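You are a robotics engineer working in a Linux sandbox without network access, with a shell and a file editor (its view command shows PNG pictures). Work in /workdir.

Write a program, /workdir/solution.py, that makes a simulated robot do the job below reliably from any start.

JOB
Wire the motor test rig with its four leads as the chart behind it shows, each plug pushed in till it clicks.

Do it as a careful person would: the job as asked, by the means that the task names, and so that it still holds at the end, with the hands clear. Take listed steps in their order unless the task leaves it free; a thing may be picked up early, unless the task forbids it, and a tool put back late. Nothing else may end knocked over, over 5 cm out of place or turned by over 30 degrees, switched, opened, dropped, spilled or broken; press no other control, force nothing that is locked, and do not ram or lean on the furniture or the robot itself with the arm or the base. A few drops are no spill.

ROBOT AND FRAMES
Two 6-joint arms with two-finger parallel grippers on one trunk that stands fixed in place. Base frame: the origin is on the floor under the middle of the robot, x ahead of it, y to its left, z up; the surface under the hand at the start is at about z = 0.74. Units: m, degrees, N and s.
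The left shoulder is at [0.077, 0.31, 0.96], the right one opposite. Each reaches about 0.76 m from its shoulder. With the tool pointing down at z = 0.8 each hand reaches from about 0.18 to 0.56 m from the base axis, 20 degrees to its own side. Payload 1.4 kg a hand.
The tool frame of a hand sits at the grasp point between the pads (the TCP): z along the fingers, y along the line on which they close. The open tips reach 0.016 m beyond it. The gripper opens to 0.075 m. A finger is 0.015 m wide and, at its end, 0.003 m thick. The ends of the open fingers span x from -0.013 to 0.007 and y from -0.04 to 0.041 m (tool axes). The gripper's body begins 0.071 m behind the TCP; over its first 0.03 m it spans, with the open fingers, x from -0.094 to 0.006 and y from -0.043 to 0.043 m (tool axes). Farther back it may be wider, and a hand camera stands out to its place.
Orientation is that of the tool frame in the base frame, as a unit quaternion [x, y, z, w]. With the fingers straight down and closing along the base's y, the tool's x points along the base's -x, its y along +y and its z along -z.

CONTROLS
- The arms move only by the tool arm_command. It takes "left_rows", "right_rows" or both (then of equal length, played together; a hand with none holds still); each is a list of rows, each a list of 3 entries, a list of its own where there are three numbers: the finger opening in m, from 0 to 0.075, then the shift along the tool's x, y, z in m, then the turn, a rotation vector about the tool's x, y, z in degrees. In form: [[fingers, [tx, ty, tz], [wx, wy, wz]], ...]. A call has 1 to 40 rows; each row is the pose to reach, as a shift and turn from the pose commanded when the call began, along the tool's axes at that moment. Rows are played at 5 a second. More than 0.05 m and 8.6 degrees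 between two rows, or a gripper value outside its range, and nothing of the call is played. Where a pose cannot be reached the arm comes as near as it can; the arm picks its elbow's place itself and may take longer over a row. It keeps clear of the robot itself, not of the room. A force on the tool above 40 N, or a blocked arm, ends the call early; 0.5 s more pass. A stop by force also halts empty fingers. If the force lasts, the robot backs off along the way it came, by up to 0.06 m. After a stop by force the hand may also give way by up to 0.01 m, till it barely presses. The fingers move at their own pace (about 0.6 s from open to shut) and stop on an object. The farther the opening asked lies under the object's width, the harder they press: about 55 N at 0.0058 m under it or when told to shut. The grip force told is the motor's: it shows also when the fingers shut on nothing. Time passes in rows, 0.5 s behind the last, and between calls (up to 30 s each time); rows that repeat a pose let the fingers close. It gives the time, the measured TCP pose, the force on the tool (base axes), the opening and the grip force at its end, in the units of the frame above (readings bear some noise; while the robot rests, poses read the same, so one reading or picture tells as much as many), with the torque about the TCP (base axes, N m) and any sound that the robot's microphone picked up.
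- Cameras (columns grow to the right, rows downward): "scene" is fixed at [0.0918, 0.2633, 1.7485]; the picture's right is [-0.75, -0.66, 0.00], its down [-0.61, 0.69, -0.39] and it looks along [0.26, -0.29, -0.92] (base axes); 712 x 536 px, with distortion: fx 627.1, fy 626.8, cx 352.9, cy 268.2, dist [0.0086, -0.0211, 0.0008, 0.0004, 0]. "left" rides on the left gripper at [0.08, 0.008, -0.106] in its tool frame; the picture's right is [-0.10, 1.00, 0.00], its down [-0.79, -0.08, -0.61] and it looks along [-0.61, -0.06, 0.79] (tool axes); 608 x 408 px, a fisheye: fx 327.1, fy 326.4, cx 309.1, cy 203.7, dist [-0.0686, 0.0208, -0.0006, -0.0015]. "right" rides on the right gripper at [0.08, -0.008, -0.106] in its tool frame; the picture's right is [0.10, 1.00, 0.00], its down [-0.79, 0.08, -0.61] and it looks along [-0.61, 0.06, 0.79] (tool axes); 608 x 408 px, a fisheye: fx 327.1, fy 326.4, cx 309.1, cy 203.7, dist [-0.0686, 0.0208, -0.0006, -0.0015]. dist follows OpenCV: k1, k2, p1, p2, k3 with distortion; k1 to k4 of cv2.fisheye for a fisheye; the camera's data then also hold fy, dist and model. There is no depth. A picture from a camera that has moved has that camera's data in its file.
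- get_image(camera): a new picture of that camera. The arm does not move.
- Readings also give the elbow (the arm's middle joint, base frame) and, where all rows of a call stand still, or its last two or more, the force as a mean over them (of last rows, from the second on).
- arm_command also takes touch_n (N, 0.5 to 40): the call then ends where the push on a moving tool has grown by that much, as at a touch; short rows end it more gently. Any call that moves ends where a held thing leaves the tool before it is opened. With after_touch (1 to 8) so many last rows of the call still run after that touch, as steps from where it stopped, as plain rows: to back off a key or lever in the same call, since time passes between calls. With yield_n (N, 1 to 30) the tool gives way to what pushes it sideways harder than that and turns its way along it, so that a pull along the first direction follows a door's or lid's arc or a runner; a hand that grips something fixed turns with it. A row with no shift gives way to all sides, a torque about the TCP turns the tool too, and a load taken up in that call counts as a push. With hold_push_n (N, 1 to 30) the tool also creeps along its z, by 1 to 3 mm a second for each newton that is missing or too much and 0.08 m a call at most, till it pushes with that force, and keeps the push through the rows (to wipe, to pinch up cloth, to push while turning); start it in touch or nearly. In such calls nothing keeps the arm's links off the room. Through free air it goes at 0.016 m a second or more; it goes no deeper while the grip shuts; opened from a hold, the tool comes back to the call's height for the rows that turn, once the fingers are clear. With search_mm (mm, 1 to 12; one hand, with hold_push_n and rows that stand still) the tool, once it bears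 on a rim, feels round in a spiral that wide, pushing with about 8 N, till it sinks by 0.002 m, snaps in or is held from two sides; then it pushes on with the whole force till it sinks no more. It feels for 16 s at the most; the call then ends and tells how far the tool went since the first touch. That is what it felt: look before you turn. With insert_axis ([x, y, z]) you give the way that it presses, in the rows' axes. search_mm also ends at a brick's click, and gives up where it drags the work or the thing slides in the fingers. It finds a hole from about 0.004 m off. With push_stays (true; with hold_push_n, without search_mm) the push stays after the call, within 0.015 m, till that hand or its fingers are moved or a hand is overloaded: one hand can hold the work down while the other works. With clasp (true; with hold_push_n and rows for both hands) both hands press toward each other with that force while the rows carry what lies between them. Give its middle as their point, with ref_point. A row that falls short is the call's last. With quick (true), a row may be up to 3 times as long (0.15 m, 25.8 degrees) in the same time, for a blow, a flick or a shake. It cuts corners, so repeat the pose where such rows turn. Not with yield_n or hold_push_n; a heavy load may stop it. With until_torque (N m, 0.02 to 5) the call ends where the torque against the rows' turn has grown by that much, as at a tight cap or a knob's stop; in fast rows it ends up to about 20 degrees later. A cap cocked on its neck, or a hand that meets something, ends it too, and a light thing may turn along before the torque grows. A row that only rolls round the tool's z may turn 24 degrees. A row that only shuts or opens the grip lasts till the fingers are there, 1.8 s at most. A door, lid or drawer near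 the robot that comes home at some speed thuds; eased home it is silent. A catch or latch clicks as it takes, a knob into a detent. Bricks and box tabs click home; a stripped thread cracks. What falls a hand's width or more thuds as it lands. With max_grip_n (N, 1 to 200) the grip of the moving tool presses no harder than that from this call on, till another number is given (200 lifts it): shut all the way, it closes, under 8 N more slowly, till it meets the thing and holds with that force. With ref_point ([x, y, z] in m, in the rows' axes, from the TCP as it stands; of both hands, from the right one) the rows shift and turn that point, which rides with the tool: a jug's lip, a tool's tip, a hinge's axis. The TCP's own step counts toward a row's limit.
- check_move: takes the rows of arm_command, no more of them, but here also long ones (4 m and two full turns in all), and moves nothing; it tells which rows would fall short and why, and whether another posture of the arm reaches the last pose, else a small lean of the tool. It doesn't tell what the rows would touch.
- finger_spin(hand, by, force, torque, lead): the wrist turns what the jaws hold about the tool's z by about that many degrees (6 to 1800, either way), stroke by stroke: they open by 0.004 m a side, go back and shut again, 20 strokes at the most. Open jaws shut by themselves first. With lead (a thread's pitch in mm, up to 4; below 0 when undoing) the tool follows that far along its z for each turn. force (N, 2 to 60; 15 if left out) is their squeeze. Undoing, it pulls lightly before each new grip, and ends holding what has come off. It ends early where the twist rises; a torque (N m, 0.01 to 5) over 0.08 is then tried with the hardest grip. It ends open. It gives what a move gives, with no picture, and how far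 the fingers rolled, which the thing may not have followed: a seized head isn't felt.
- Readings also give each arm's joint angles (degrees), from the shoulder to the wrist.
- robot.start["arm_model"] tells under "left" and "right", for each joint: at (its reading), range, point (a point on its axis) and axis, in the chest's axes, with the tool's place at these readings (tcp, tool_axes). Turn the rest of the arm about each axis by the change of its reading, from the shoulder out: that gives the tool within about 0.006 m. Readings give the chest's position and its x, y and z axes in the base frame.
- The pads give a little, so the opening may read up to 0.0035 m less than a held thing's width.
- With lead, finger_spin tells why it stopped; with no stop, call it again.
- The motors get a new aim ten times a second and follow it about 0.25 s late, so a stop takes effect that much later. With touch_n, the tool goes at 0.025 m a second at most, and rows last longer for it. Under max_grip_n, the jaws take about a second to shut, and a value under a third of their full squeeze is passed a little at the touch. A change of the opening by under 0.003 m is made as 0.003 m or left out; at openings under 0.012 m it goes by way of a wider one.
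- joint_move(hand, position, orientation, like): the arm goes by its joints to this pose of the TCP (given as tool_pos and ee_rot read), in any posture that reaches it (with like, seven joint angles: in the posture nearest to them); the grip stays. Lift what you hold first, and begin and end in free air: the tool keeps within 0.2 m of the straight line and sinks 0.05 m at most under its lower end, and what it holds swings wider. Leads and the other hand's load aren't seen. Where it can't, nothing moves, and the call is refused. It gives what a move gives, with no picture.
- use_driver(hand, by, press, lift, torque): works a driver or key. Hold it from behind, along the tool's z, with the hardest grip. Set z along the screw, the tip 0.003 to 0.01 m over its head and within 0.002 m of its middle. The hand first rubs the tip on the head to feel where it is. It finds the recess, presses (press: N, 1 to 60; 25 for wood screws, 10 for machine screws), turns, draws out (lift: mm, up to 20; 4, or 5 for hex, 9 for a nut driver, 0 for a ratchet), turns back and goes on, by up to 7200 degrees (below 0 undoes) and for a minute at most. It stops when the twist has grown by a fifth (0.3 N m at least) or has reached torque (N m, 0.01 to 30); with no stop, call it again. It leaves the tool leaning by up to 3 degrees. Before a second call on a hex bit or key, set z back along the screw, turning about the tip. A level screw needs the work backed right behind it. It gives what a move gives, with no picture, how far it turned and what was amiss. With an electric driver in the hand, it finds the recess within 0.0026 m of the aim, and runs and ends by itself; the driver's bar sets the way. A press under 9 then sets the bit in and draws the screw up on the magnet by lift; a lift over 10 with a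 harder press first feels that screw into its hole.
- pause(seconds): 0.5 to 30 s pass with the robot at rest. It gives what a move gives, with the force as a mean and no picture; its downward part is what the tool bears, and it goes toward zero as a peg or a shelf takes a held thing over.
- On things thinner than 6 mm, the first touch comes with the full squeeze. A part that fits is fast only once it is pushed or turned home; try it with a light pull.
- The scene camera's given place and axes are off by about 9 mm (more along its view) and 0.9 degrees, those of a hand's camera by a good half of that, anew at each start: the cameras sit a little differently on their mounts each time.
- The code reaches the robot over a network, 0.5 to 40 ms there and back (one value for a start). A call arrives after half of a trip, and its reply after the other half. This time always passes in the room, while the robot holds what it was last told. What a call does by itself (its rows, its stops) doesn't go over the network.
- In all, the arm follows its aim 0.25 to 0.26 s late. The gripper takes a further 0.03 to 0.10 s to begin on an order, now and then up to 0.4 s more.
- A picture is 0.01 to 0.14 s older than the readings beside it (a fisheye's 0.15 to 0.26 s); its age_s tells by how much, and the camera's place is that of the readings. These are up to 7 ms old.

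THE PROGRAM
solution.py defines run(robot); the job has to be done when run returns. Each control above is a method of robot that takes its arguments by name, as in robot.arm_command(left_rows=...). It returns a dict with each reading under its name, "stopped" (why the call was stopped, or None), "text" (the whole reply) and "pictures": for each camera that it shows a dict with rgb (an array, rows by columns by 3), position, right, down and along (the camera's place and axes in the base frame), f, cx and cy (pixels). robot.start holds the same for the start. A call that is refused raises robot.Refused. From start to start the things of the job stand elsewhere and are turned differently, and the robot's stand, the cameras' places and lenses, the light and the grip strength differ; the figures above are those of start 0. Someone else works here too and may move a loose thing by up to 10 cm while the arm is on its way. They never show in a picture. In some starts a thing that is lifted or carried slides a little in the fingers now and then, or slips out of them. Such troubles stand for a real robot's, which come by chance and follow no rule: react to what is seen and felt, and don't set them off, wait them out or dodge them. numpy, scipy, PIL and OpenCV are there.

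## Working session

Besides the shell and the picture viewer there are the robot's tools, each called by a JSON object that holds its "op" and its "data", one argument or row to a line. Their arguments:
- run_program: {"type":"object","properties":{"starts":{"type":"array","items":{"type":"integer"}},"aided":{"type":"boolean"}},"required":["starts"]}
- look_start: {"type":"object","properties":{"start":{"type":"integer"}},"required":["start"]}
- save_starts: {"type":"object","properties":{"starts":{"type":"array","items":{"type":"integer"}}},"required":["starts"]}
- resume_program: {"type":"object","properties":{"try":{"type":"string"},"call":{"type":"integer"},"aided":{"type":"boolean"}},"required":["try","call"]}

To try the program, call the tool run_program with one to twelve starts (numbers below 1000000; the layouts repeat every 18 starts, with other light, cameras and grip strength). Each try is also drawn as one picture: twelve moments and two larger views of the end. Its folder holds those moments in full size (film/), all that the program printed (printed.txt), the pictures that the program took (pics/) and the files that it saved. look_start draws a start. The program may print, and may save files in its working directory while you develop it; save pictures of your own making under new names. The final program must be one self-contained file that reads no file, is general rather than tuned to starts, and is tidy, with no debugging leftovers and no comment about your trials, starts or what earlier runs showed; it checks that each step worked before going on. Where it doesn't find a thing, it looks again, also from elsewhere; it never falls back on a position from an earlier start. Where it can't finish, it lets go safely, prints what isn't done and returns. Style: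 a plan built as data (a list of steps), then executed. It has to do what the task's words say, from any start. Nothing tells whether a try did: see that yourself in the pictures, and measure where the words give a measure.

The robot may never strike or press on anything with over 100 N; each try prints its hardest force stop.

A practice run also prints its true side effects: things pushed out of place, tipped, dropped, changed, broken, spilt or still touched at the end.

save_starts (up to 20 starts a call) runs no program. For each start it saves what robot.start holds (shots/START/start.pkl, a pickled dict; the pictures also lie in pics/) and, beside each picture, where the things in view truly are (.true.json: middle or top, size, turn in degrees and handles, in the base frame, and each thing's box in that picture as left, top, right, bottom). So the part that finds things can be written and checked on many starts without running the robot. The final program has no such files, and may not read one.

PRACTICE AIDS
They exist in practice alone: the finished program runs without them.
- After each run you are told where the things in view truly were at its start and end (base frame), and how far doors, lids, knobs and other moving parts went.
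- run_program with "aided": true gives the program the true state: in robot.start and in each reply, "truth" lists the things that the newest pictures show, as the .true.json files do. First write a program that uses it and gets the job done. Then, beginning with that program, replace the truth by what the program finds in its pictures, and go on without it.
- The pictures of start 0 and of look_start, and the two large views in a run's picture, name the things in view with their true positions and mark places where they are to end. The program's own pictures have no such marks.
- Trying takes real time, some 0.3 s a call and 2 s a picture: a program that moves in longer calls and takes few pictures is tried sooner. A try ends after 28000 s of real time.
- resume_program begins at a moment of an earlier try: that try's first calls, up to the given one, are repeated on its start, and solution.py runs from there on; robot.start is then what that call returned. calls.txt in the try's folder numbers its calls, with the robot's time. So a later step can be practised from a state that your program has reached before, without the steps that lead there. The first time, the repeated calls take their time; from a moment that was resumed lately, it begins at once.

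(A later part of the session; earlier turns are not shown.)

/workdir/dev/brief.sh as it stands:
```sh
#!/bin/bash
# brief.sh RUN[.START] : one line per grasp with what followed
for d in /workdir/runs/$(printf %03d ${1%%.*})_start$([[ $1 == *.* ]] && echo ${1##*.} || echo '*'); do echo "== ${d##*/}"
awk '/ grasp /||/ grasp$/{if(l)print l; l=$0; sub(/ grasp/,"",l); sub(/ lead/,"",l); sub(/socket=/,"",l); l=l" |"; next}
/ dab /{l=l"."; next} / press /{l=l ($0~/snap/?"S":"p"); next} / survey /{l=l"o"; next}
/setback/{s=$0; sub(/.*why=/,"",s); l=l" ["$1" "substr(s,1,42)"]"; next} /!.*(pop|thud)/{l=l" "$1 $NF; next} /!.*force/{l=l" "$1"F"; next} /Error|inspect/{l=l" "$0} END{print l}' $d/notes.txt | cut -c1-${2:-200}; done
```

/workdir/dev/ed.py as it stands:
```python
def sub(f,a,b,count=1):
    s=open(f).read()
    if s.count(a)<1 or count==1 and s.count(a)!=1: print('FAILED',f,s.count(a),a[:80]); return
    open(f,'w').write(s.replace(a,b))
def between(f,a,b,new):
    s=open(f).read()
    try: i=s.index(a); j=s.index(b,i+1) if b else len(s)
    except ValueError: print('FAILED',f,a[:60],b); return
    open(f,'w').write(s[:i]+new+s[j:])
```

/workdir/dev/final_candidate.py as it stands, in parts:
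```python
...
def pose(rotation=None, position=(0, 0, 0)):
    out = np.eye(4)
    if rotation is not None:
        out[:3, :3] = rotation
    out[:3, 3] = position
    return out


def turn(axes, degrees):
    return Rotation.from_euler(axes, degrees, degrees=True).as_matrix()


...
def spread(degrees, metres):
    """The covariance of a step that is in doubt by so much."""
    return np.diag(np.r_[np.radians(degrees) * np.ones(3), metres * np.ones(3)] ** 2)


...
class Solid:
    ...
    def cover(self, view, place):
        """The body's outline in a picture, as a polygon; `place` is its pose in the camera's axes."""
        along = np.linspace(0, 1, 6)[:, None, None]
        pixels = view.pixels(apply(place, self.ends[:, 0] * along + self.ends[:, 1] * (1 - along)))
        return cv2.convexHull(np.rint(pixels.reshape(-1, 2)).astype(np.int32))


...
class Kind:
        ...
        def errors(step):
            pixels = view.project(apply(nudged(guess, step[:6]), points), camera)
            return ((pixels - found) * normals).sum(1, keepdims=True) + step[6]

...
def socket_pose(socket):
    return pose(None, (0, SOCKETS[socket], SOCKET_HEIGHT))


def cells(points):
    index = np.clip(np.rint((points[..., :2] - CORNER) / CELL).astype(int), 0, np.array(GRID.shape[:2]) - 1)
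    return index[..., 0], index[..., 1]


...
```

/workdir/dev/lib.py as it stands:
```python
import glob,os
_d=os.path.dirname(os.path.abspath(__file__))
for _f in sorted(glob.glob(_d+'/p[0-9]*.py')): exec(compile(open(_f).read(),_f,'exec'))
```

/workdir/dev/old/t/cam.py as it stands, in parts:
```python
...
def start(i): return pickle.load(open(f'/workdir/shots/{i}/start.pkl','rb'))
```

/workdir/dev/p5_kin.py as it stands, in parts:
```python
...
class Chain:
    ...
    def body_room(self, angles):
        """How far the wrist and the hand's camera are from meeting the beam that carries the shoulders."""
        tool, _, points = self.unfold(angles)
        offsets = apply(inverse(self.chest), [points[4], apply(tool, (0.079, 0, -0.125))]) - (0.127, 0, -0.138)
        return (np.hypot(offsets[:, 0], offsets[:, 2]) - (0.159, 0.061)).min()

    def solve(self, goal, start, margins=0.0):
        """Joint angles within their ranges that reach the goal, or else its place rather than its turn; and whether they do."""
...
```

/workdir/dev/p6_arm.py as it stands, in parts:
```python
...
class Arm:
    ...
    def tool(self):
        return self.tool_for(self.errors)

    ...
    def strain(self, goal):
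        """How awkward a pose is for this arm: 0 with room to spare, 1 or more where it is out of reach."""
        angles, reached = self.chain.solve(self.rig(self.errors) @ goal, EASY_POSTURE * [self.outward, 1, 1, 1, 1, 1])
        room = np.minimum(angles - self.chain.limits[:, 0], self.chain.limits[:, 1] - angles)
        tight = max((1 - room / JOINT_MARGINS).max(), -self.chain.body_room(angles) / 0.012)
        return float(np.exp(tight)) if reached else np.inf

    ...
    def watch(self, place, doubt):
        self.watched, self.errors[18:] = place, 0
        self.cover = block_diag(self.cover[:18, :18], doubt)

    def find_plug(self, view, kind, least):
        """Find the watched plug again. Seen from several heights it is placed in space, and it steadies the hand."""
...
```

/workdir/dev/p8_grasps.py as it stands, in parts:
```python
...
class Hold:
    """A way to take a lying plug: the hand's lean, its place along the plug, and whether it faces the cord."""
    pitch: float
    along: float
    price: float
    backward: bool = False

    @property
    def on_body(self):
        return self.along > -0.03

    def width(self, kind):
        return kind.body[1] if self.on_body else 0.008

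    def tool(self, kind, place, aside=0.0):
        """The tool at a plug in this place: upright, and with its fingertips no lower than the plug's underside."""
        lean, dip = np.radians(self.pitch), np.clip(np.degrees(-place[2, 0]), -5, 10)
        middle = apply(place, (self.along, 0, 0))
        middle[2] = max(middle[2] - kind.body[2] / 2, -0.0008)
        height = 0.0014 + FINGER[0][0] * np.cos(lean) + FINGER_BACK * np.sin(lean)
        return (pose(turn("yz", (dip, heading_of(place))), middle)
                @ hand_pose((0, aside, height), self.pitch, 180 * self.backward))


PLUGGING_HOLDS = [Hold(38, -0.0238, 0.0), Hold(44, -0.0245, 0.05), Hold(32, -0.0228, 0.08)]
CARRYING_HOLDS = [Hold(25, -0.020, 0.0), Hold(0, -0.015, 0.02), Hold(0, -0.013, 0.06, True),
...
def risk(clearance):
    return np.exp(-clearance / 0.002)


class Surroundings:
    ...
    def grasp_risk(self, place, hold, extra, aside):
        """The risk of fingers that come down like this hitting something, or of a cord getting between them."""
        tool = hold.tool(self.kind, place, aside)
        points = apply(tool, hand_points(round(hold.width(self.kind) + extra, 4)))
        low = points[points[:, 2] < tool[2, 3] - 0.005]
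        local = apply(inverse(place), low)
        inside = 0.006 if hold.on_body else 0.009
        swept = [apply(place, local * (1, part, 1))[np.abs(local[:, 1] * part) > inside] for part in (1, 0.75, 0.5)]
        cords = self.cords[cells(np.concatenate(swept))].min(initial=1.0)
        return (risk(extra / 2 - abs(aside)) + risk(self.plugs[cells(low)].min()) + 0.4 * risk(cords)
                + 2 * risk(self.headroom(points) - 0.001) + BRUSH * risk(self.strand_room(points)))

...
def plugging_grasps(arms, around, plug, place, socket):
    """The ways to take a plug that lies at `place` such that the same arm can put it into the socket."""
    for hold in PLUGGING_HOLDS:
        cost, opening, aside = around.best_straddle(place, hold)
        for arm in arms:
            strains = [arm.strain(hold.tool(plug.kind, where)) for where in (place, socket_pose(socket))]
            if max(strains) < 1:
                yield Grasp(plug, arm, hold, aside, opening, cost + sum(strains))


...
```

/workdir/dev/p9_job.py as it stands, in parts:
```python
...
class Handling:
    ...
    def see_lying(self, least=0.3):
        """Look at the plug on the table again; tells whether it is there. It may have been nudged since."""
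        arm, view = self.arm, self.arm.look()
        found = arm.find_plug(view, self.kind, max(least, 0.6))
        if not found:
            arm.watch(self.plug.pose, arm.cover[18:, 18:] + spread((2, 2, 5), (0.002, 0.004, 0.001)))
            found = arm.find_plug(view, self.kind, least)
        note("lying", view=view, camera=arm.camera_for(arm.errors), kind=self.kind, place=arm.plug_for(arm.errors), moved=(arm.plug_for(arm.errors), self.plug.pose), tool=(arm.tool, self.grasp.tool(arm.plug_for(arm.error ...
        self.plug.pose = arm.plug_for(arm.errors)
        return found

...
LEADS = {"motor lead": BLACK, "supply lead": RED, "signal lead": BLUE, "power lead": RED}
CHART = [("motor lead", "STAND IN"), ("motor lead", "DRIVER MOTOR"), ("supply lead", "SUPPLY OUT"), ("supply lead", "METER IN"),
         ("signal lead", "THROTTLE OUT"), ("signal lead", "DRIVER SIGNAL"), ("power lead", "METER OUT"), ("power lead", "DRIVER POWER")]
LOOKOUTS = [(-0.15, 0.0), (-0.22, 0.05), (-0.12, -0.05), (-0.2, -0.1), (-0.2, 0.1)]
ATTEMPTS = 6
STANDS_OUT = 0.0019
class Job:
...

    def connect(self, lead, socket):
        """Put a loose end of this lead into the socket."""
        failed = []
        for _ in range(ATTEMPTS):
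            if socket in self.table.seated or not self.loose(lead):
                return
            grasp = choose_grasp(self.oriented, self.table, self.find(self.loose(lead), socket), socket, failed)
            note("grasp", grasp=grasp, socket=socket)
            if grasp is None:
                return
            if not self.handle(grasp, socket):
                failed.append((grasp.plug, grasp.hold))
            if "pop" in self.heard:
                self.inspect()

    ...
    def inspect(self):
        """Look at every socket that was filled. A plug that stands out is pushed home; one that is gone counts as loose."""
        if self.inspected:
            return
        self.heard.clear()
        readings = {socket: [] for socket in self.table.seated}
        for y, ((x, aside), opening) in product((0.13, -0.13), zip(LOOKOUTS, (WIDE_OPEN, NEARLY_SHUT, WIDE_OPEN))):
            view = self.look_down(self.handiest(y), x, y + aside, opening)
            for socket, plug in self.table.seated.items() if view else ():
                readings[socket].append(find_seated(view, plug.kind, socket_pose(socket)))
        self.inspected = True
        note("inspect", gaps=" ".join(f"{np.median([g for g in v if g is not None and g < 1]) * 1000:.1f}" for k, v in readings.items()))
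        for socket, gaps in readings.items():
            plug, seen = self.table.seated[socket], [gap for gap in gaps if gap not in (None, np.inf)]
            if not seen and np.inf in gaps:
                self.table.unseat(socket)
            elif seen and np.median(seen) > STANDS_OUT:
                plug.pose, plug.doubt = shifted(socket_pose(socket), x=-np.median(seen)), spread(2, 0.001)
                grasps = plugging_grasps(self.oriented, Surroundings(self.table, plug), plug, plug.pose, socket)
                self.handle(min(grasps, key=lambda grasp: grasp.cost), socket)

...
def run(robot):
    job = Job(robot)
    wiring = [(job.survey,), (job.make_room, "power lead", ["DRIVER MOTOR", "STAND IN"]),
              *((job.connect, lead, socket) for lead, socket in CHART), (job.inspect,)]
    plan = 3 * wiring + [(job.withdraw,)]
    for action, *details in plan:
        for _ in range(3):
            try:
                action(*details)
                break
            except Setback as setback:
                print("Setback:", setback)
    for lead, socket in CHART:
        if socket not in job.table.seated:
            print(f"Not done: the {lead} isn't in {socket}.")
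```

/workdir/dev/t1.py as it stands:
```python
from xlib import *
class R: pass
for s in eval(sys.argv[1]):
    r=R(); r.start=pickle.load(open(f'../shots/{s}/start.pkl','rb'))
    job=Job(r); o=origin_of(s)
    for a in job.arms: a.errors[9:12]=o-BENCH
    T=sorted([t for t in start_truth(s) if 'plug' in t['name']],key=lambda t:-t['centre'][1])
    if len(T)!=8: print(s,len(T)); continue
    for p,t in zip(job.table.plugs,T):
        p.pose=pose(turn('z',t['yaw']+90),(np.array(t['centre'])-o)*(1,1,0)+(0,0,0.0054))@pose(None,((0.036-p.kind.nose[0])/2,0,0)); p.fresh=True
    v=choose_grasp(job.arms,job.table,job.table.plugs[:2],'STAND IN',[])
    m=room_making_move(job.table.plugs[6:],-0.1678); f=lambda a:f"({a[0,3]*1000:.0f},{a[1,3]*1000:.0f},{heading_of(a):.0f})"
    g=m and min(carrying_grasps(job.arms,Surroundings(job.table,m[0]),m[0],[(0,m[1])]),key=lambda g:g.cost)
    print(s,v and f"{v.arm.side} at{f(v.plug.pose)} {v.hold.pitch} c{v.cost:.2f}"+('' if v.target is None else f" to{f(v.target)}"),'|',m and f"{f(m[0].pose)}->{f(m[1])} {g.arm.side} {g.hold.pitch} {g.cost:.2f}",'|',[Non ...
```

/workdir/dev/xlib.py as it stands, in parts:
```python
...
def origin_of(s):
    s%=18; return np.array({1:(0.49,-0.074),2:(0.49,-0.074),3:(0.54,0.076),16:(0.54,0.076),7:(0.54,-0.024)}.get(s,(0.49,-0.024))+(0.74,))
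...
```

```bash
cd /workdir/dev; ./brief.sh 26.17 210; ./brief.sh 26.1 210; ./brief.sh 26.9 150 | grep -n "\[\|room\|inspect"; for s in 5 7 14; do ./brief.sh 26.$s 150 | grep  "room\|inspect\|en-\|en[0-9]"; done
```

```text
== 026_start17
oo
8 power right at(-56,-196,17) H25/-20 op41 as0 enNone c1.02 to(-70,-221,10) room |o
25 power right at(-81,-145,13) H25/-20 op41 as0 enNone c1.00 to(-80,-164,8) room |oo
44 STAND IN |
44 motor left at(-101,184,-19) H38/-24 op41 as0 enNone c0.91 DRIVER MOTOR |....p....pSpo
90 supply left at(-79,57,2) H38/-24 op41 as0 enNone c0.57 SUPPLY OUT |..pSpo
117 supply right at(-74,2,-51) H38/-24 op41 as0 enNone c0.07 METER IN | [129 a cord is caught between the fingers]o
137 supply right at(-73,4,-53) H32/-23 op41 as0 enNone c0.17 METER IN | [148 a cord is caught between the fingers]o
156 supply left at(-73,5,-56) H38/-24 op34 as0 enNone c0.18 METER IN |..ppppS !192Fpo
198 signal left at(-63,-39,1) H38/-24 op32 as0 enNone c0.10 THROTTLE OUT |.pSpo
226 signal left at(-44,-87,-45) H38/-24 op32 as0 enNone c0.04 DRIVER SIGNAL |..pSpo
255 power right at(-76,-163,7) H32/-23 op41 as0 en-8 c0.29 METER OUT |....p..pSpo
299 power left at(-85,-139,-49) H38/-24 op41 as0 en36 c0.61 DRIVER POWER |..pSpoooooo 344 inspect gaps=-0.2 -0.7 1.0 -1.3 -0.4 -0.2 -0.2
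344 motor right at(-16,-25,20) H38/-24 op41 as0 en32 c0.72 STAND IN | [360 something keeps the fingers from getting d]oooo
372 motor right at(-16,-25,14) H44/-24 op41 as0 en32 c0.54 STAND IN | [389 something keeps the fingers from getting d]oooo
401 motor right at(-16,-25,15) H38/-24 op41 as0 en28 c0.45 STAND IN | [419 something keeps the fingers from getting d]oooo
431 motor right at(-16,-26,15) H44/-24 op41 as0 en32 c0.60 STAND IN | [450 something keeps the fingers from getting d]oooo
462 motor right at(-16,-25,15) H38/-24 op41 as0 en28 c0.40 STAND IN | [479 something keeps the fingers from getting d]oooo
491 motor right at(-16,-25,12) H32/-23 op41 as0 en28 c0.93 STAND IN | [509 something keeps the fingers from getting d]oooooo 526 inspect gaps=-0.4 -0.7 1.3 -1.3 -0.9 nan -0.2
526 motor right at(-16,-30,11) H38/-24 op41 as0 en56 c0.56 STAND IN | !529pop [544 something keeps the fingers from getting d]oooooo 562 inspect gaps=0.0 -0.9 0.8 -1.0 0.2 0.2
562 motor right at(-16,-31,17) H32/-23 op35 as4 en56 c0.75 STAND IN | [578 something keeps the fingers from getting d] !580popoooooo 595 inspect gaps=-0.3 -0.9 0.9 -0.5 nan -0.1
595 motor right at(-16,-35,15) H38/-24 op35 as4 en16 c0.84 STAND IN |..ppSpo
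634 signal left at(-212,-162,-94) H38/-24 op32 as0 en16 c0.21 DRIVER SIGNAL |.pSpo
664 power left at(-18,43,16) H44/-24 op29 as0 enNone c0.47 METER OUT |.pppppppp....pppppp !718Fpp....ppppp !742Fp !744Fpp [749 a cord is caught between the fingers]o
758 power left at(-20,51,22) H38/-24 op34 as0 enNone c0.54 METER OUT |..pSpoooooo 797 inspect gaps=-0.3 -0.4 0.8 -0.9 1.4 0.5 -0.7 -0.9
== 026_start1
oooooo
20 power right at(-88,-213,23) H0/-15 op41 as0 enNone c1.01 to(-86,-161,14) room |oo
40 motor right at(-56,182,38) H32/-23 op29 as0 enNone c0.88 STAND IN | [56 something keeps the fingers from getting d]o
61 motor right at(-56,182,39) H38/-24 op29 as0 enNone c0.58 STAND IN |.pSpo
89 motor right at(-67,-92,39) H32/-23 op29 as0 enNone c0.87 DRIVER MOTOR |..ppSpoo
122 supply left at(-35,27,24) H38/-24 op41 as0 enNone c0.23 SUPPLY OUT |...p...p....p..p...p....p...p..p.p....p..p...p...p [265 the plug didn't go into SUPPLY OUT]oo
275 supply left at(-38,24,17) H32/-23 op41 as0 enNone c0.20 SUPPLY OUT | [289 the fingers don't hold the plug as they sh]oo
295 supply left at(-43,23,24) H38/-24 op41 as0 enNone c0.28 SUPPLY OUT | [311 the fingers don't hold the plug as they sh]oo
319 supply left at(-34,36,36) H38/-24 op41 as0 enNone c1.19 SUPPLY OUT | [333 something keeps the fingers from getting d]oo
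339 supply left at(-36,34,35) H32/-23 op41 as0 enNone c1.26 SUPPLY OUT | [353 something keeps the fingers from getting d]oo
359 supply left at(-36,33,36) H38/-24 op41 as0 enNone c1.21 SUPPLY OUT | [374 something keeps the fingers from getting d]oo
380 supply left at(-37,29,34) H38/-24 op41 as0 enNone c1.15 METER IN | [394 something keeps the fingers from getting d]oo
400 supply right at(-42,29,36) H32/-23 op41 as0 enNone c1.21 METER IN | [416 something keeps the fingers from getting d]o
420 supply left at(-40,26,31) H38/-24 op41 as0 enNone c1.10 METER IN | [435 something keeps the fingers from getting d]oo
441 supply right at(-43,26,33) H25/-44 op16 as0 enNone c1.87 to(-86,140,33) METER IN | [453 the fingers don't hold the plug as they sh]o
457 supply left at(-44,27,31) H44/-24 op41 as0 enNone c1.15 METER IN | [472 something keeps the fingers from getting d]o
476 supply left at(-39,-12,-12) H38/-24 op41 as0 enNone c1.04 METER IN |..pSpo
507 signal left at(-52,-77,-11) H38/-24 op32 as0 enNone c0.09 THROTTLE OUT |...pSpo
541 signal left at(-97,-66,-59) H38/-24 op32 as0 enNone c0.22 DRIVER SIGNAL |...pSpo
576 power right at(-85,-164,15) H32/-23 op34 as0 en4 c0.46 METER OUT |...pSpo
607 power right at(-83,-172,-56) H38/-24 op41 as0 en-16 c0.44 DRIVER POWER |...p..pSpoooooo 661 inspect gaps=0.8 0.5 -0.2 -0.8 -0.6 -0.1 -0.5ooooooooo
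683 SUPPLY OUT |ooooooooo
705 SUPPLY OUT |
3:8 power right at(-117,-199,-27) H0/-15 op41 as0 enNone c0.97 to(-115,-234,-16) room |o
4:29 power right at(-94,-143,-8) H25/-20 op41 as0 enNone c1.01 to(-94,-170,-5) room |oo
12:240 power left at(-64,-180,-47) H38/-24 op34 as0 en-12 c0.20 DRIVER POWER | [259 something keeps the fingers from getting d]o
13:264 power left at(-76,-186,-52) H44/-24 op34 as0 en-8 c0.24 DRIVER POWER |..pSpoooooo 312 inspect gaps=1.3 0.2 -0.5 -0.1 -0.7 -1.0 -0.4 -0.5
8 power right at(-52,-188,-3) H25/-20 op41 as0 enNone c0.99 to(-70,-227,-2) room |o
25 power right at(-67,-139,5) H25/-20 op41 as0 enNone c0.98 to(-70,-166,3) room |oo
228 power right at(-74,-167,3) H32/-23 op41 as0 en0 c0.28 METER OUT |..pSpo
258 power right at(-74,-179,-58) H38/-24 op34 as0 en-8 c0.27 DRIVER POWER |...ppSpoooooo 304 inspect gaps=-0.2 -0.3 -0.9 -0.2 -0.8 -1.4 -0.6 -0.5
8 power right at(-83,-195,21) H25/-20 op41 as0 enNone c0.98 to(-82,-219,13) room |o
25 power right at(-107,-142,21) H0/-15 op41 as0 enNone c0.95 to(-105,-161,13) room |oo
211 power right at(-104,-159,12) H38/-24 op34 as0 en0 c0.24 METER OUT |....p...pSpo
255 power right at(-83,-180,-59) H38/-24 op41 as0 en-8 c0.20 DRIVER POWER |..ppSpoooooo 300 inspect gaps=0.2 -0.1 -0.2 0.1 -0.6 -0.6 -0.3 -0.3
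8 power right at(-91,-184,38) H0/-15 op41 as0 enNone c0.99 to(-87,-214,23) room |o
25 power right at(-126,-139,34) H0/-43 op28 as0 enNone c1.17 to(-122,-157,21) room |oo
216 power right at(-122,-154,22) H32/-23 op41 as0 en-4 c0.55 METER OUT |...pSpo
248 power left at(-70,-184,-55) H38/-24 op34 as0 en-4 c0.24 DRIVER POWER |...pSpoooooo 299 inspect gaps=-0.1 -0.3 -0.5 0.1 -0.9 -0.7 0.0 -0.3
```

```bash
cd /workdir/dev; python show.py 26.1 "[8,40,89,119,122,275]" top; awk '$1>=118 && $1<=165' /workdir/runs/026_start1/notes.txt | cut -c1-170
```

```text
120 survey m10 sig(-50,-76,-13) sup(-39,27,25)
122 survey m6 sig(-49,-77,-13) sup(-35,27,24)
122 grasp supply lead left at(-35,27,24) H38/-24 op41 as0 enNone c0.23 socket=SUPPLY OUT
124 lying m10 moved[-8.   3.  -1.8] [-0.5  4.8  1.3] tool[ 3.8 -5.2  2.3] [ 1.8  2.3 61.5] T[ 7.   7.  -3.7] -90 91 sh0.36
128 lying m7 moved[-1.2 -5.8  1.8] [0.2 0.5 4.4] tool[-1.8  4.8 -1.5] [ 2.6  1.5 11.4] T[ 7.3  7.1 -0.4] -88 91 sh0.37
130 lying m6 moved[-3.7  1.7  2.7] [-8.5  0.1  5.3] tool[ 1.2 -2.8 -2.9] [ 7.8  0.1 -4.3] T[ 2.1 -6.4  4.6] 87 82 sh0.44
133 lying m8 moved[ 1.5  4.4 -0.7] [-4.5 -2.1  1.1] tool[ 1.6 -3.1  0.6] [2.6 1.2 0.6] T[-2.4 -8.4  4.5] 87 75 sh0.62
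134 grip opening=0.0202
137 held m12 share=0.566 hidden=0.0111 moved[ -2.  -12.1   0.3] [1.5 0.8 4.3] T[-3.9 -4.7  4.8] 105 83
139 dry at[0.  0.1 0.2] [-11.4   1.7  -0.2]
141 dab at[0.4 1.3 0. ] [-4.5 -1.  -2.9] offset[0. 0.] miss[-1.  -3.1] m12 T[-2.5 -5.   6.1] 102 70
143 dab at[ 0.4  1.4 -0.2] [-4.4 -0.5 -1.9] offset[0. 0.] miss[-0.5 -2.1] m12 T[-2.4 -5.4  6.1] 103 70
145 dab at[ 0.3  1.2 -0.1] [-4.7 -0.3 -0.4] offset[0. 0.] miss[-0.4 -0.6] m12 T[-2.7 -5.3  5.5] 102 70
147 press force=[15, 0, 0] heard= [ 0.2  1.2 -0.2] [-14.6  -0.2  -0.7] m12 T[-2.6 -5.2  5.3] 102 70
149 held m12 share=0.659 hidden=0 moved[-1.8 -2.  -0. ] [0.2 0.3 0.4] T[-1.4 -5.6  3.2] 100 72
151 dab at[ 0.1  0.8 -0.7] [-2.  -3.1 -0.4] offset[0. 0.] miss[-3.2 -0.6] m12 T[-2.  -4.9  2.4] 113 81
153 dab at[ 0.4  1.  -0.3] [-3.1  2.2 -1.2] offset[0. 0.] miss[ 2.2 -1.4] m13 T[-2.1 -5.7  2.7] 114 81
155 dab at[ 0.4  0.8 -0.1] [-2.1 -0.4  0.8] offset[0. 0.] miss[-0.4  0.6] m14 T[-2.1 -5.3  2.7] 114 81
157 press force=[15, 0, 0] heard= [ 0.5  0.9 -0.4] [-12.   -0.3   0.4] m12 T[-2.  -5.2  2.3] 115 81
159 held m13 share=0.651 hidden=0 moved[-2.3 -2.2 -0.6] [-0.2  0.2  0.4] T[-1.4 -5.8  2.4] 113 82
161 dab at[-0.1  0.2 -0.3] [-0.2 -2.6  1. ] offset[ 0.  -0.8] miss[-2.7  1.8] m12 T[-0.2 -5.6  1.8] 115 81
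163 dab at[ 0.5  0.8 -0.1] [-1.6  2.5 -2.3] offset[ 0.  -0.8] miss[ 2.4 -1.6] m13 T[-0.6 -5.5  1.6] 117 81
165 dab at[0.1 0.3 0.1] [-0.5  0.3  0.5] offset[ 0.  -0.8] miss[0.3 1.2] m14 T[-0.5 -5.8  1.2] 115 81
```

View /workdir/view/a.png

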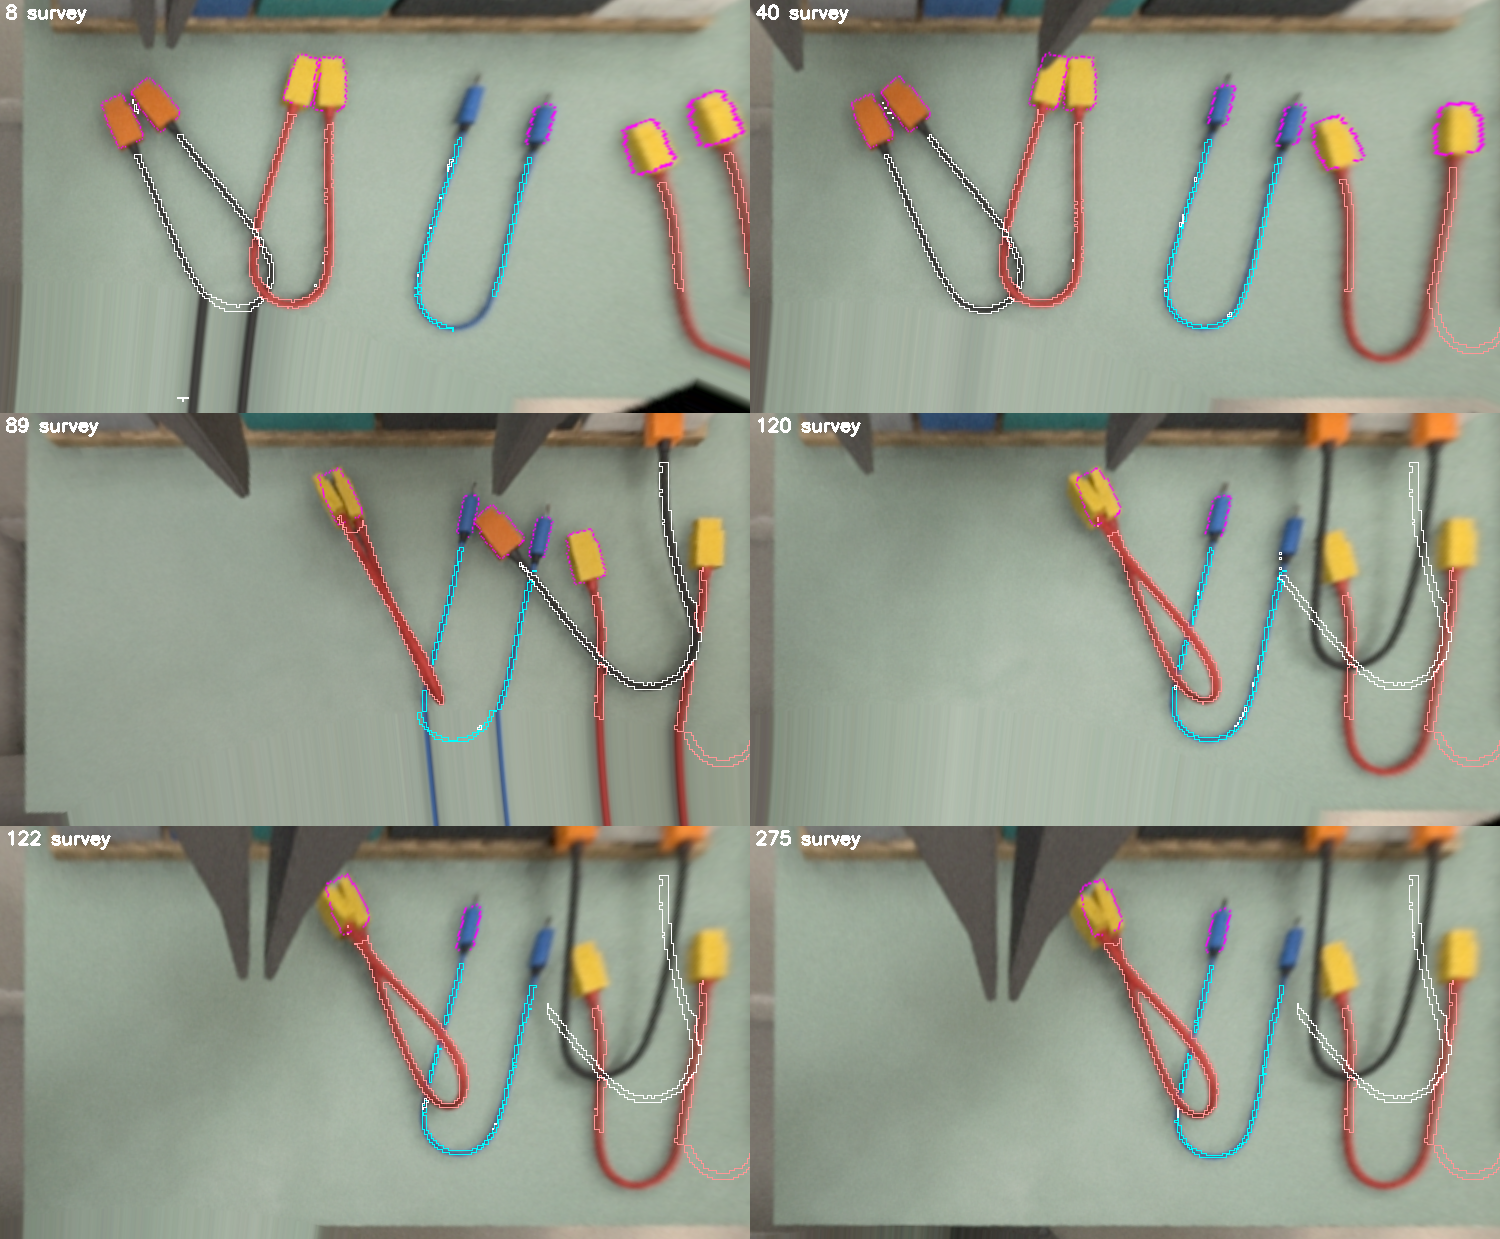

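```bash
cd /workdir/dev; cat > t23.py <<'EOF'
from xlib import *
class R: pass
for s,(x,y,h) in ((17,(-101,184,-19)),(0,(-117,167,-19)),(11,(-136,140,-6)),(1,(-57,183,37)),(5,(-68,177,-9)),(14,(-43,198,6))):
    r=R(); r.start=pickle.load(open(f'../shots/{s}/start.pkl','rb')); a=Job(r).right; a.errors[9:12]=origin_of(s)-BENCH
    for hold in PLUGGING_HOLDS:
      L=[]
      for skew in (0,12,24):
        g=hold.tool(BLACK,pose(turn('z',h+skew),(x/1000,y/1000,0.0054)))
        q,ok=a.chain.solve(a.rig(a.errors)@g,EASY_POSTURE*[-1,1,1,1,1,1]); L.append(f"{q.round().astype(int)} {a.chain.body_room(q)*1000:.0f} s{a.strain(g):.2f}")
      print(s,hold.pitch,' | '.join(L))
EOF
python t23.py; awk '$1>=185 && $1<=198' /workdir/runs/026_start17/notes.txt | cut -c1-230
```

```text
17 38 [ 64  93   2  80 128  80] 45 sinf | [ 63  69  51  46 125  65] 40 s0.13 | [ 62  61  67  29 121  51] 40 s0.05
17 44 [ 65  88  13  73 134  82] 37 sinf | [ 65  67  56  40 131  66] 37 s0.09 | [ 64  59  73  21 126  50] 38 s0.04
17 32 [ 62  84  18  72 122  79] 50 sinf | [ 61  71  44  52 120  65] 46 s0.20 | [ 61  64  59  38 116  51] 45 s0.08
0 38 [ 64  72  44  59 128  82] 32 s0.20 | [ 64  62  64  40 126  66] 24 s0.13 | [ 63  56  77  25 121  52] 24 s0.14
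0 44 [ 66  72  45  58 134  83] 23 s0.19 | [ 66  61  68  35 132  67] 23 s0.15 | [ 65  55  82  17 127  51] 23 s0.15
0 32 [ 62  72  42  61 122  80] 37 s0.23 | [ 62  64  59  45 120  66] 30 s0.08 | [ 61  58  70  32 116  52] 29 s0.09
11 38 [ 65  54  79  32 125  66] 5 s0.64 | [ 63  50  90  18 121  51] 5 s0.64 | [ 62  46  98   7 115  37] 12 s0.36
11 44 [ 66  54  83  27 131  66] 6 s0.63 | [ 65  49  95  11 127  50] 6 s0.63 | [ 63  45 103  -3 120  36] 12 s0.36
11 32 [ 62  55  76  36 120  65] 11 s0.41 | [ 62  51  85  25 116  51] 11 s0.41 | [ 60  48  91  16 111  38] 18 s0.23
1 38 [50 50 92  1 98 10] 115 s0.02 | [47 49 93 -1 89 -1] 133 s0.02 | [ 45  50  92   1  80 -13] 148 s0.02
1 44 [ 50  48 100 -11  99  10] 104 s0.03 | [ 47  48 101 -13  89  -1] 119 s0.03 | [ 44  48  99 -10  79 -12] 137 s0.02
1 32 [49 53 84 13 96 10] 120 s0.02 | [47 52 84 11 89 -1] 143 s0.02 | [ 46  53  83  13  82 -13] 159 s0.02
5 38 [ 60  73  41  49 125  64] 74 s0.23 | [ 59  64  60  32 121  49] 72 s0.07 | [ 57  59  71  19 115  36] 77 s0.04
5 44 [ 62  71  49  43 131  64] 69 s0.15 | [ 60  62  68  23 126  48] 69 s0.05 | [ 59  57  79   9 119  35] 75 s0.02
5 32 [ 58  78  30  58 119  64] 80 s0.47 | [ 57  68  51  41 115  50] 78 s0.13 | [ 56  63  62  30 110  37] 83 s0.07
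14 38 [ 57  73  44  38 119  45] 98 s0.20 | [ 56  66  58  24 112  32] 105 s0.08 | [ 54  63  65  16 105  20] 118 s0.05
14 44 [ 59  69  55  26 124  44] 94 s0.10 | [ 57  63  68  13 116  30] 99 s0.04 | [ 55  60  75   4 107  19] 108 s0.03
14 32 [ 56  83  20  54 114  45] 104 s0.86 | [ 55  72  43  38 109  32] 111 s0.20 | [ 54  68  52  30 102  20] 124 s0.12
185 press force=[26, 2, -7] heard= [0.2 0.2 0.4] [ 3.8  0.3 -2. ] m12 T[ 9.8  0.3 -0.3] 0 99
187 press force=[29, 2, -2] heard= [0.2 0.4 0.1] [ 4.2  0.3 -2. ] m12 T[10.2  0.2 -0.2] 0 99
189 press force=[31, 2, 0] heard= [ 0.2  0.3 -0. ] [ 4.3  0.4 -1.9] m12 T[10.3  0.4 -0.2] -0 99
191 press force=[31, 2, 10] heard=snap [-1.  -2.   0.3] [9.  1.5 0.5] m3 T[10.   1.4 -0.2] 0 93
193 press force=[26, 2, 7] heard= [0.7 1.3 0.3] [9.5 0.4 0.9] m12 T[11.5  0.3 -0.1] 0 89
198 survey m13 mot(-64,30,46) pow(-77,-165,3) sig(-61,-96,0) sig(-63,-39,1)
198 grasp signal lead left at(-63,-39,1) H38/-24 op32 as0 enNone c0.10 socket=THROTTLE OUT
```

```bash
cd /workdir/dev; awk '($1>=117 && $1<=130) || ($1>=156 && $1<=183)' /workdir/runs/026_start17/notes.txt | cut -c1-175; python show.py 26.17 "[117,125,129,166,171,183]" full
```

```text
117 survey m13 mot(-83,68,59) pow(-77,-162,10) sup(-74,2,-51) sig(-62,-96,0) sig(-62,-38,0)
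117 grasp supply lead right at(-74,2,-51) H38/-24 op41 as0 enNone c0.07 socket=METER IN
120 lying m13 moved[-6.  -0.8 -1.2] [-1.4 -0.1  0.2] tool[4.2 3.6 0.6] [ 8.1 -2.2 69.7] T[ 0.8 -0.5 -2. ] -0 90 sh0.96
123 lying m9 moved[-0.7  0.4  0.1] [-0.4  0.3  0.7] tool[ 1.7 -1.2 -0.3] [ 9.3  6.8 22.5] T[ 0.3 -0.2 -1.3] 0 90 sh0.77
125 lying m7 moved[-0.8  0.2 -0.4] [-0.2 -0.2  0.2] tool[0.4 0.1 0.3] [ 0.3 -1.9 -0.3] T[ 0.2 -0.4 -0.3] 2 90 sh0.66
126 grip opening=0.0197
129 held m10 share=0.517 hidden=0.311 moved[-1.7  4.8  0.2] [ 0.2 -0.1  0.3] T[ 1.3 -0.5  0.7] -0 89
129 setback why=a cord is caught between the fingers
156 survey m13 mot(-79,72,55) pow(-76,-165,10) sup(-73,5,-56) sig(-62,-97,1) sig(-62,-39,0) pow(-75,-219,10)
156 grasp supply lead left at(-73,5,-56) H38/-24 op34 as0 enNone c0.18 socket=METER IN
159 lying m10 moved[-0.   5.6  1.7] [-1.1 -0.6  0.1] tool[-1.9 -0.7 -1.9] [-5.   5.6 65.2] T[ 0.6 -1.2  0.3] -1 90 sh0.85
163 lying m8 moved[-0.5 -0.9  0.4] [ 0.3 -0.5 -0.5] tool[ 0.5  0.2 -0.3] [ 2.6 -0.8 18.6] T[ 0.8 -1.7 -0.4] -0 90 sh0.61
165 lying m6 moved[0. 0. 0.] [0. 0. 0.] tool[-0.2 -0.   0.1] [ 3.1 -2.1  2.4] T[ 0.8 -1.7 -0.4] -0 90 sh0.19
168 lying m6 moved[ 9.6  8.2 -2.8] [ 2.4 -5.9 -0.5] tool[-7.2 -4.9  2.8] [-9.2 10.8 -5.1] T[ 4.  -7.5  1.9] -3 90 sh0.50
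171 lying m8 moved[-0.9 -2.5  1.3] [ 2.6 -1.1 -1.5] tool[ 0.3  0.5 -2.2] [-4.6  1.3  0.7] T[ 6.2 -8.8 -0.1] -1 90 sh0.64
172 grip opening=0.0197
175 held m8 share=0.587 hidden=0 moved[ 0.8 -1.5  0.3] [-0.3  0.2 -0.3] T[ 9.6 -0.1  0.6] 0 101
177 dry at[-0.1  0.  -0.7] [-10.2  -1.9  -0.3]
179 dab at[-0.   0.   0.2] [2.3 1.  0.8] offset[0. 0.] miss[1.  0.8] m11 T[10.3 -0.   0.5] 0 100
181 dab at[-0.1 -0.  -0.1] [ 1.5  0.6 -0.1] offset[0. 0.] miss[ 0.5 -0.1] m9 T[ 9.5 -0.4  0.6] -0 100
183 press force=[15, 0, 0] heard= [-0.6 -0.9  0.2] [-0.1 -1.1  3.8] m12 T[ 9.9 -0.2  1.3] 0 101
```

View /workdir/view/a.png

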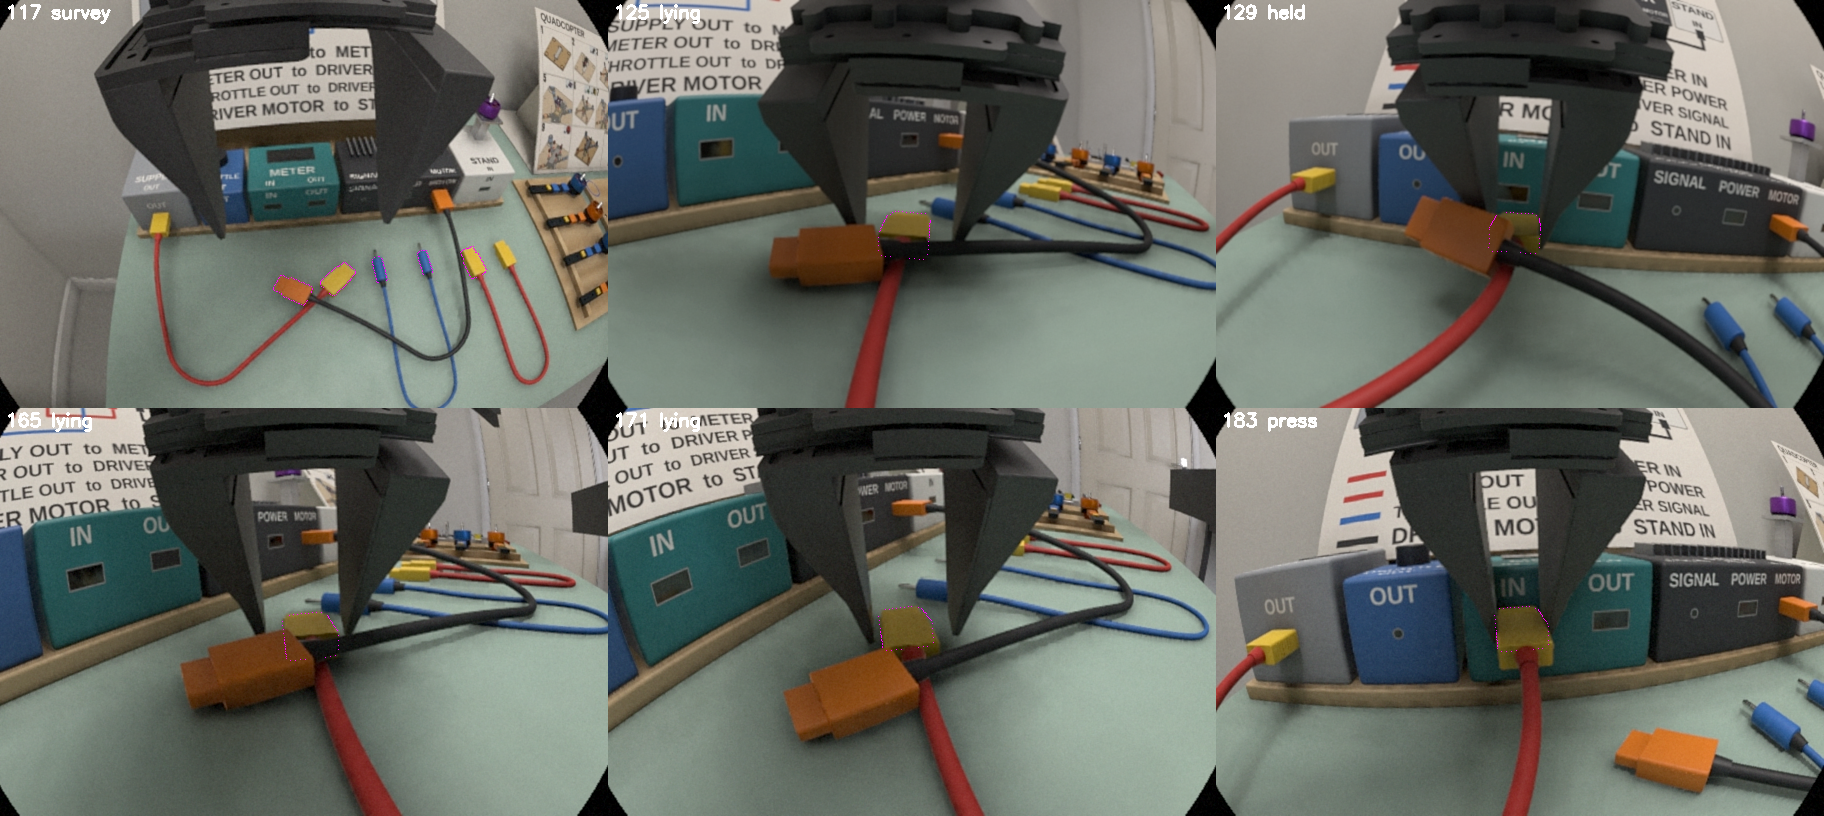

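```bash
cd /workdir/dev; cat > e.py <<'EOF'
from ed import *
f='p8_grasps.py'
sub(f,'''    """A way to take a lying plug: the hand's lean, its place along the plug, and whether it faces the cord."""
    pitch: float
    along: float
    price: float
    backward: bool = False
''','''    """A way to take a lying plug: the hand's lean, its place along the plug, and whether it faces the cord.

    Fingers that come down turned by `skew` turn the plug with them as they shut.
    """
    pitch: float
    along: float
    price: float
    backward: bool = False
    skew: float = 0.0
''')
sub(f,"self.pitch, 180 * self.backward))","self.pitch, 180 * self.backward + self.skew))")
sub(f,"Hold(32, -0.0228, 0.08)]","Hold(32, -0.0228, 0.08),\n                  Hold(38, -0.0238, 0.3, skew=13), Hold(38, -0.0238, 0.3, skew=-13)]")
sub(f,"        return (risk(extra / 2 - abs(aside)) + risk(self.plugs[cells(low)].min()) + 0.4 * risk(cords)\n",
"        play = extra / 2 - abs(aside) - 0.012 * abs(np.sin(np.radians(hold.skew)))\n        return (risk(play) + risk(self.plugs[cells(low)].min()) + 0.4 * risk(cords)\n")
sub(f,"            strains = [arm.strain(hold.tool(plug.kind, where)) for where in (place, socket_pose(socket))]\n",
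"""            strains = [arm.strain(hold.tool(plug.kind, place)),
                       arm.strain(replace(hold, skew=0).tool(plug.kind, socket_pose(socket)))]
""")
f='p9_job.py'
sub(f,"""            arm.watch(self.plug.pose, arm.cover[18:, 18:] + spread((2, 2, 5), (0.002, 0.004, 0.001)))
            found = arm.find_plug(view, self.kind, least)
""","""            doubt = arm.cover[18:, 18:]
            arm.watch(self.plug.pose, doubt + spread((2, 2, 5), (0.002, 0.004, 0.001)))
            found = arm.find_plug(view, self.kind, least)
            if not found:
                arm.watch(self.plug.pose, doubt)
""")
between(f,'CHART = [','LOOKOUTS','''CHART = {"motor lead": ("STAND IN", "DRIVER MOTOR"), "supply lead": ("SUPPLY OUT", "METER IN"),
         "signal lead": ("THROTTLE OUT", "DRIVER SIGNAL"), "power lead": ("METER OUT", "DRIVER POWER")}
''')
sub(f,'''    def connect(self, lead, socket):
''','''    def wire(self, lead, sockets):
        """Finish this lead, so that no loose end of it gets in the way of the next."""
        for socket in 2 * sockets:
            self.connect(lead, socket)

    def connect(self, lead, socket):
''')
sub(f,'''(job.make_room, "power lead", ["DRIVER MOTOR", "STAND IN"]),
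              *((job.connect, lead, socket) for lead, socket in CHART), (job.inspect,)]''','''(job.make_room, "power lead", CHART["motor lead"]),
              *((job.wire, lead, sockets) for lead, sockets in CHART.items()), (job.inspect,)]''')
sub(f,'''    for lead, socket in CHART:
        if socket not in job.table.seated:
            print(f"Not done: the {lead} isn't in {socket}.")''','''    for lead, sockets in CHART.items():
        for socket in set(sockets) - set(job.table.seated):
            print(f"Not done: the {lead} isn't in {socket}.")''')
sub(f,"ATTEMPTS = 6","ATTEMPTS = 4")
sub(f,'''{np.median([g for g in v if g is not None and g < 1]) * 1000:.1f}''','''{np.median([g for g in v if g is not None and g < 1] or [1]) * 1000:.1f}''')
EOF
python e.py; python t1.py "[0,17,11,14]"
```

```text
0 right at(-117,167,-19) 38 c0.34 | (-85,-199,-7)->(-85,-170,-4) right 0 0.98 | [0.12, 0.0, -0.06, 0.0]
17 right at(-102,184,-18) 38 c0.59 | (-59,-195,18)->(-71,-220,11) right 25 1.05 | [0.12, 0.0, -0.06, 0.0]
11 right at(-136,140,-6) 32 c0.58 | (-71,-217,-19)->(-71,-174,-11) right 25 1.06 | [0.12, 0.0, -0.06, 0.0]
14 right at(-43,198,6) 38 c0.34 | (-92,-185,35)->(-89,-215,21) right 0 0.98 | [0.12, 0.0, -0.06, 0.0]
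```

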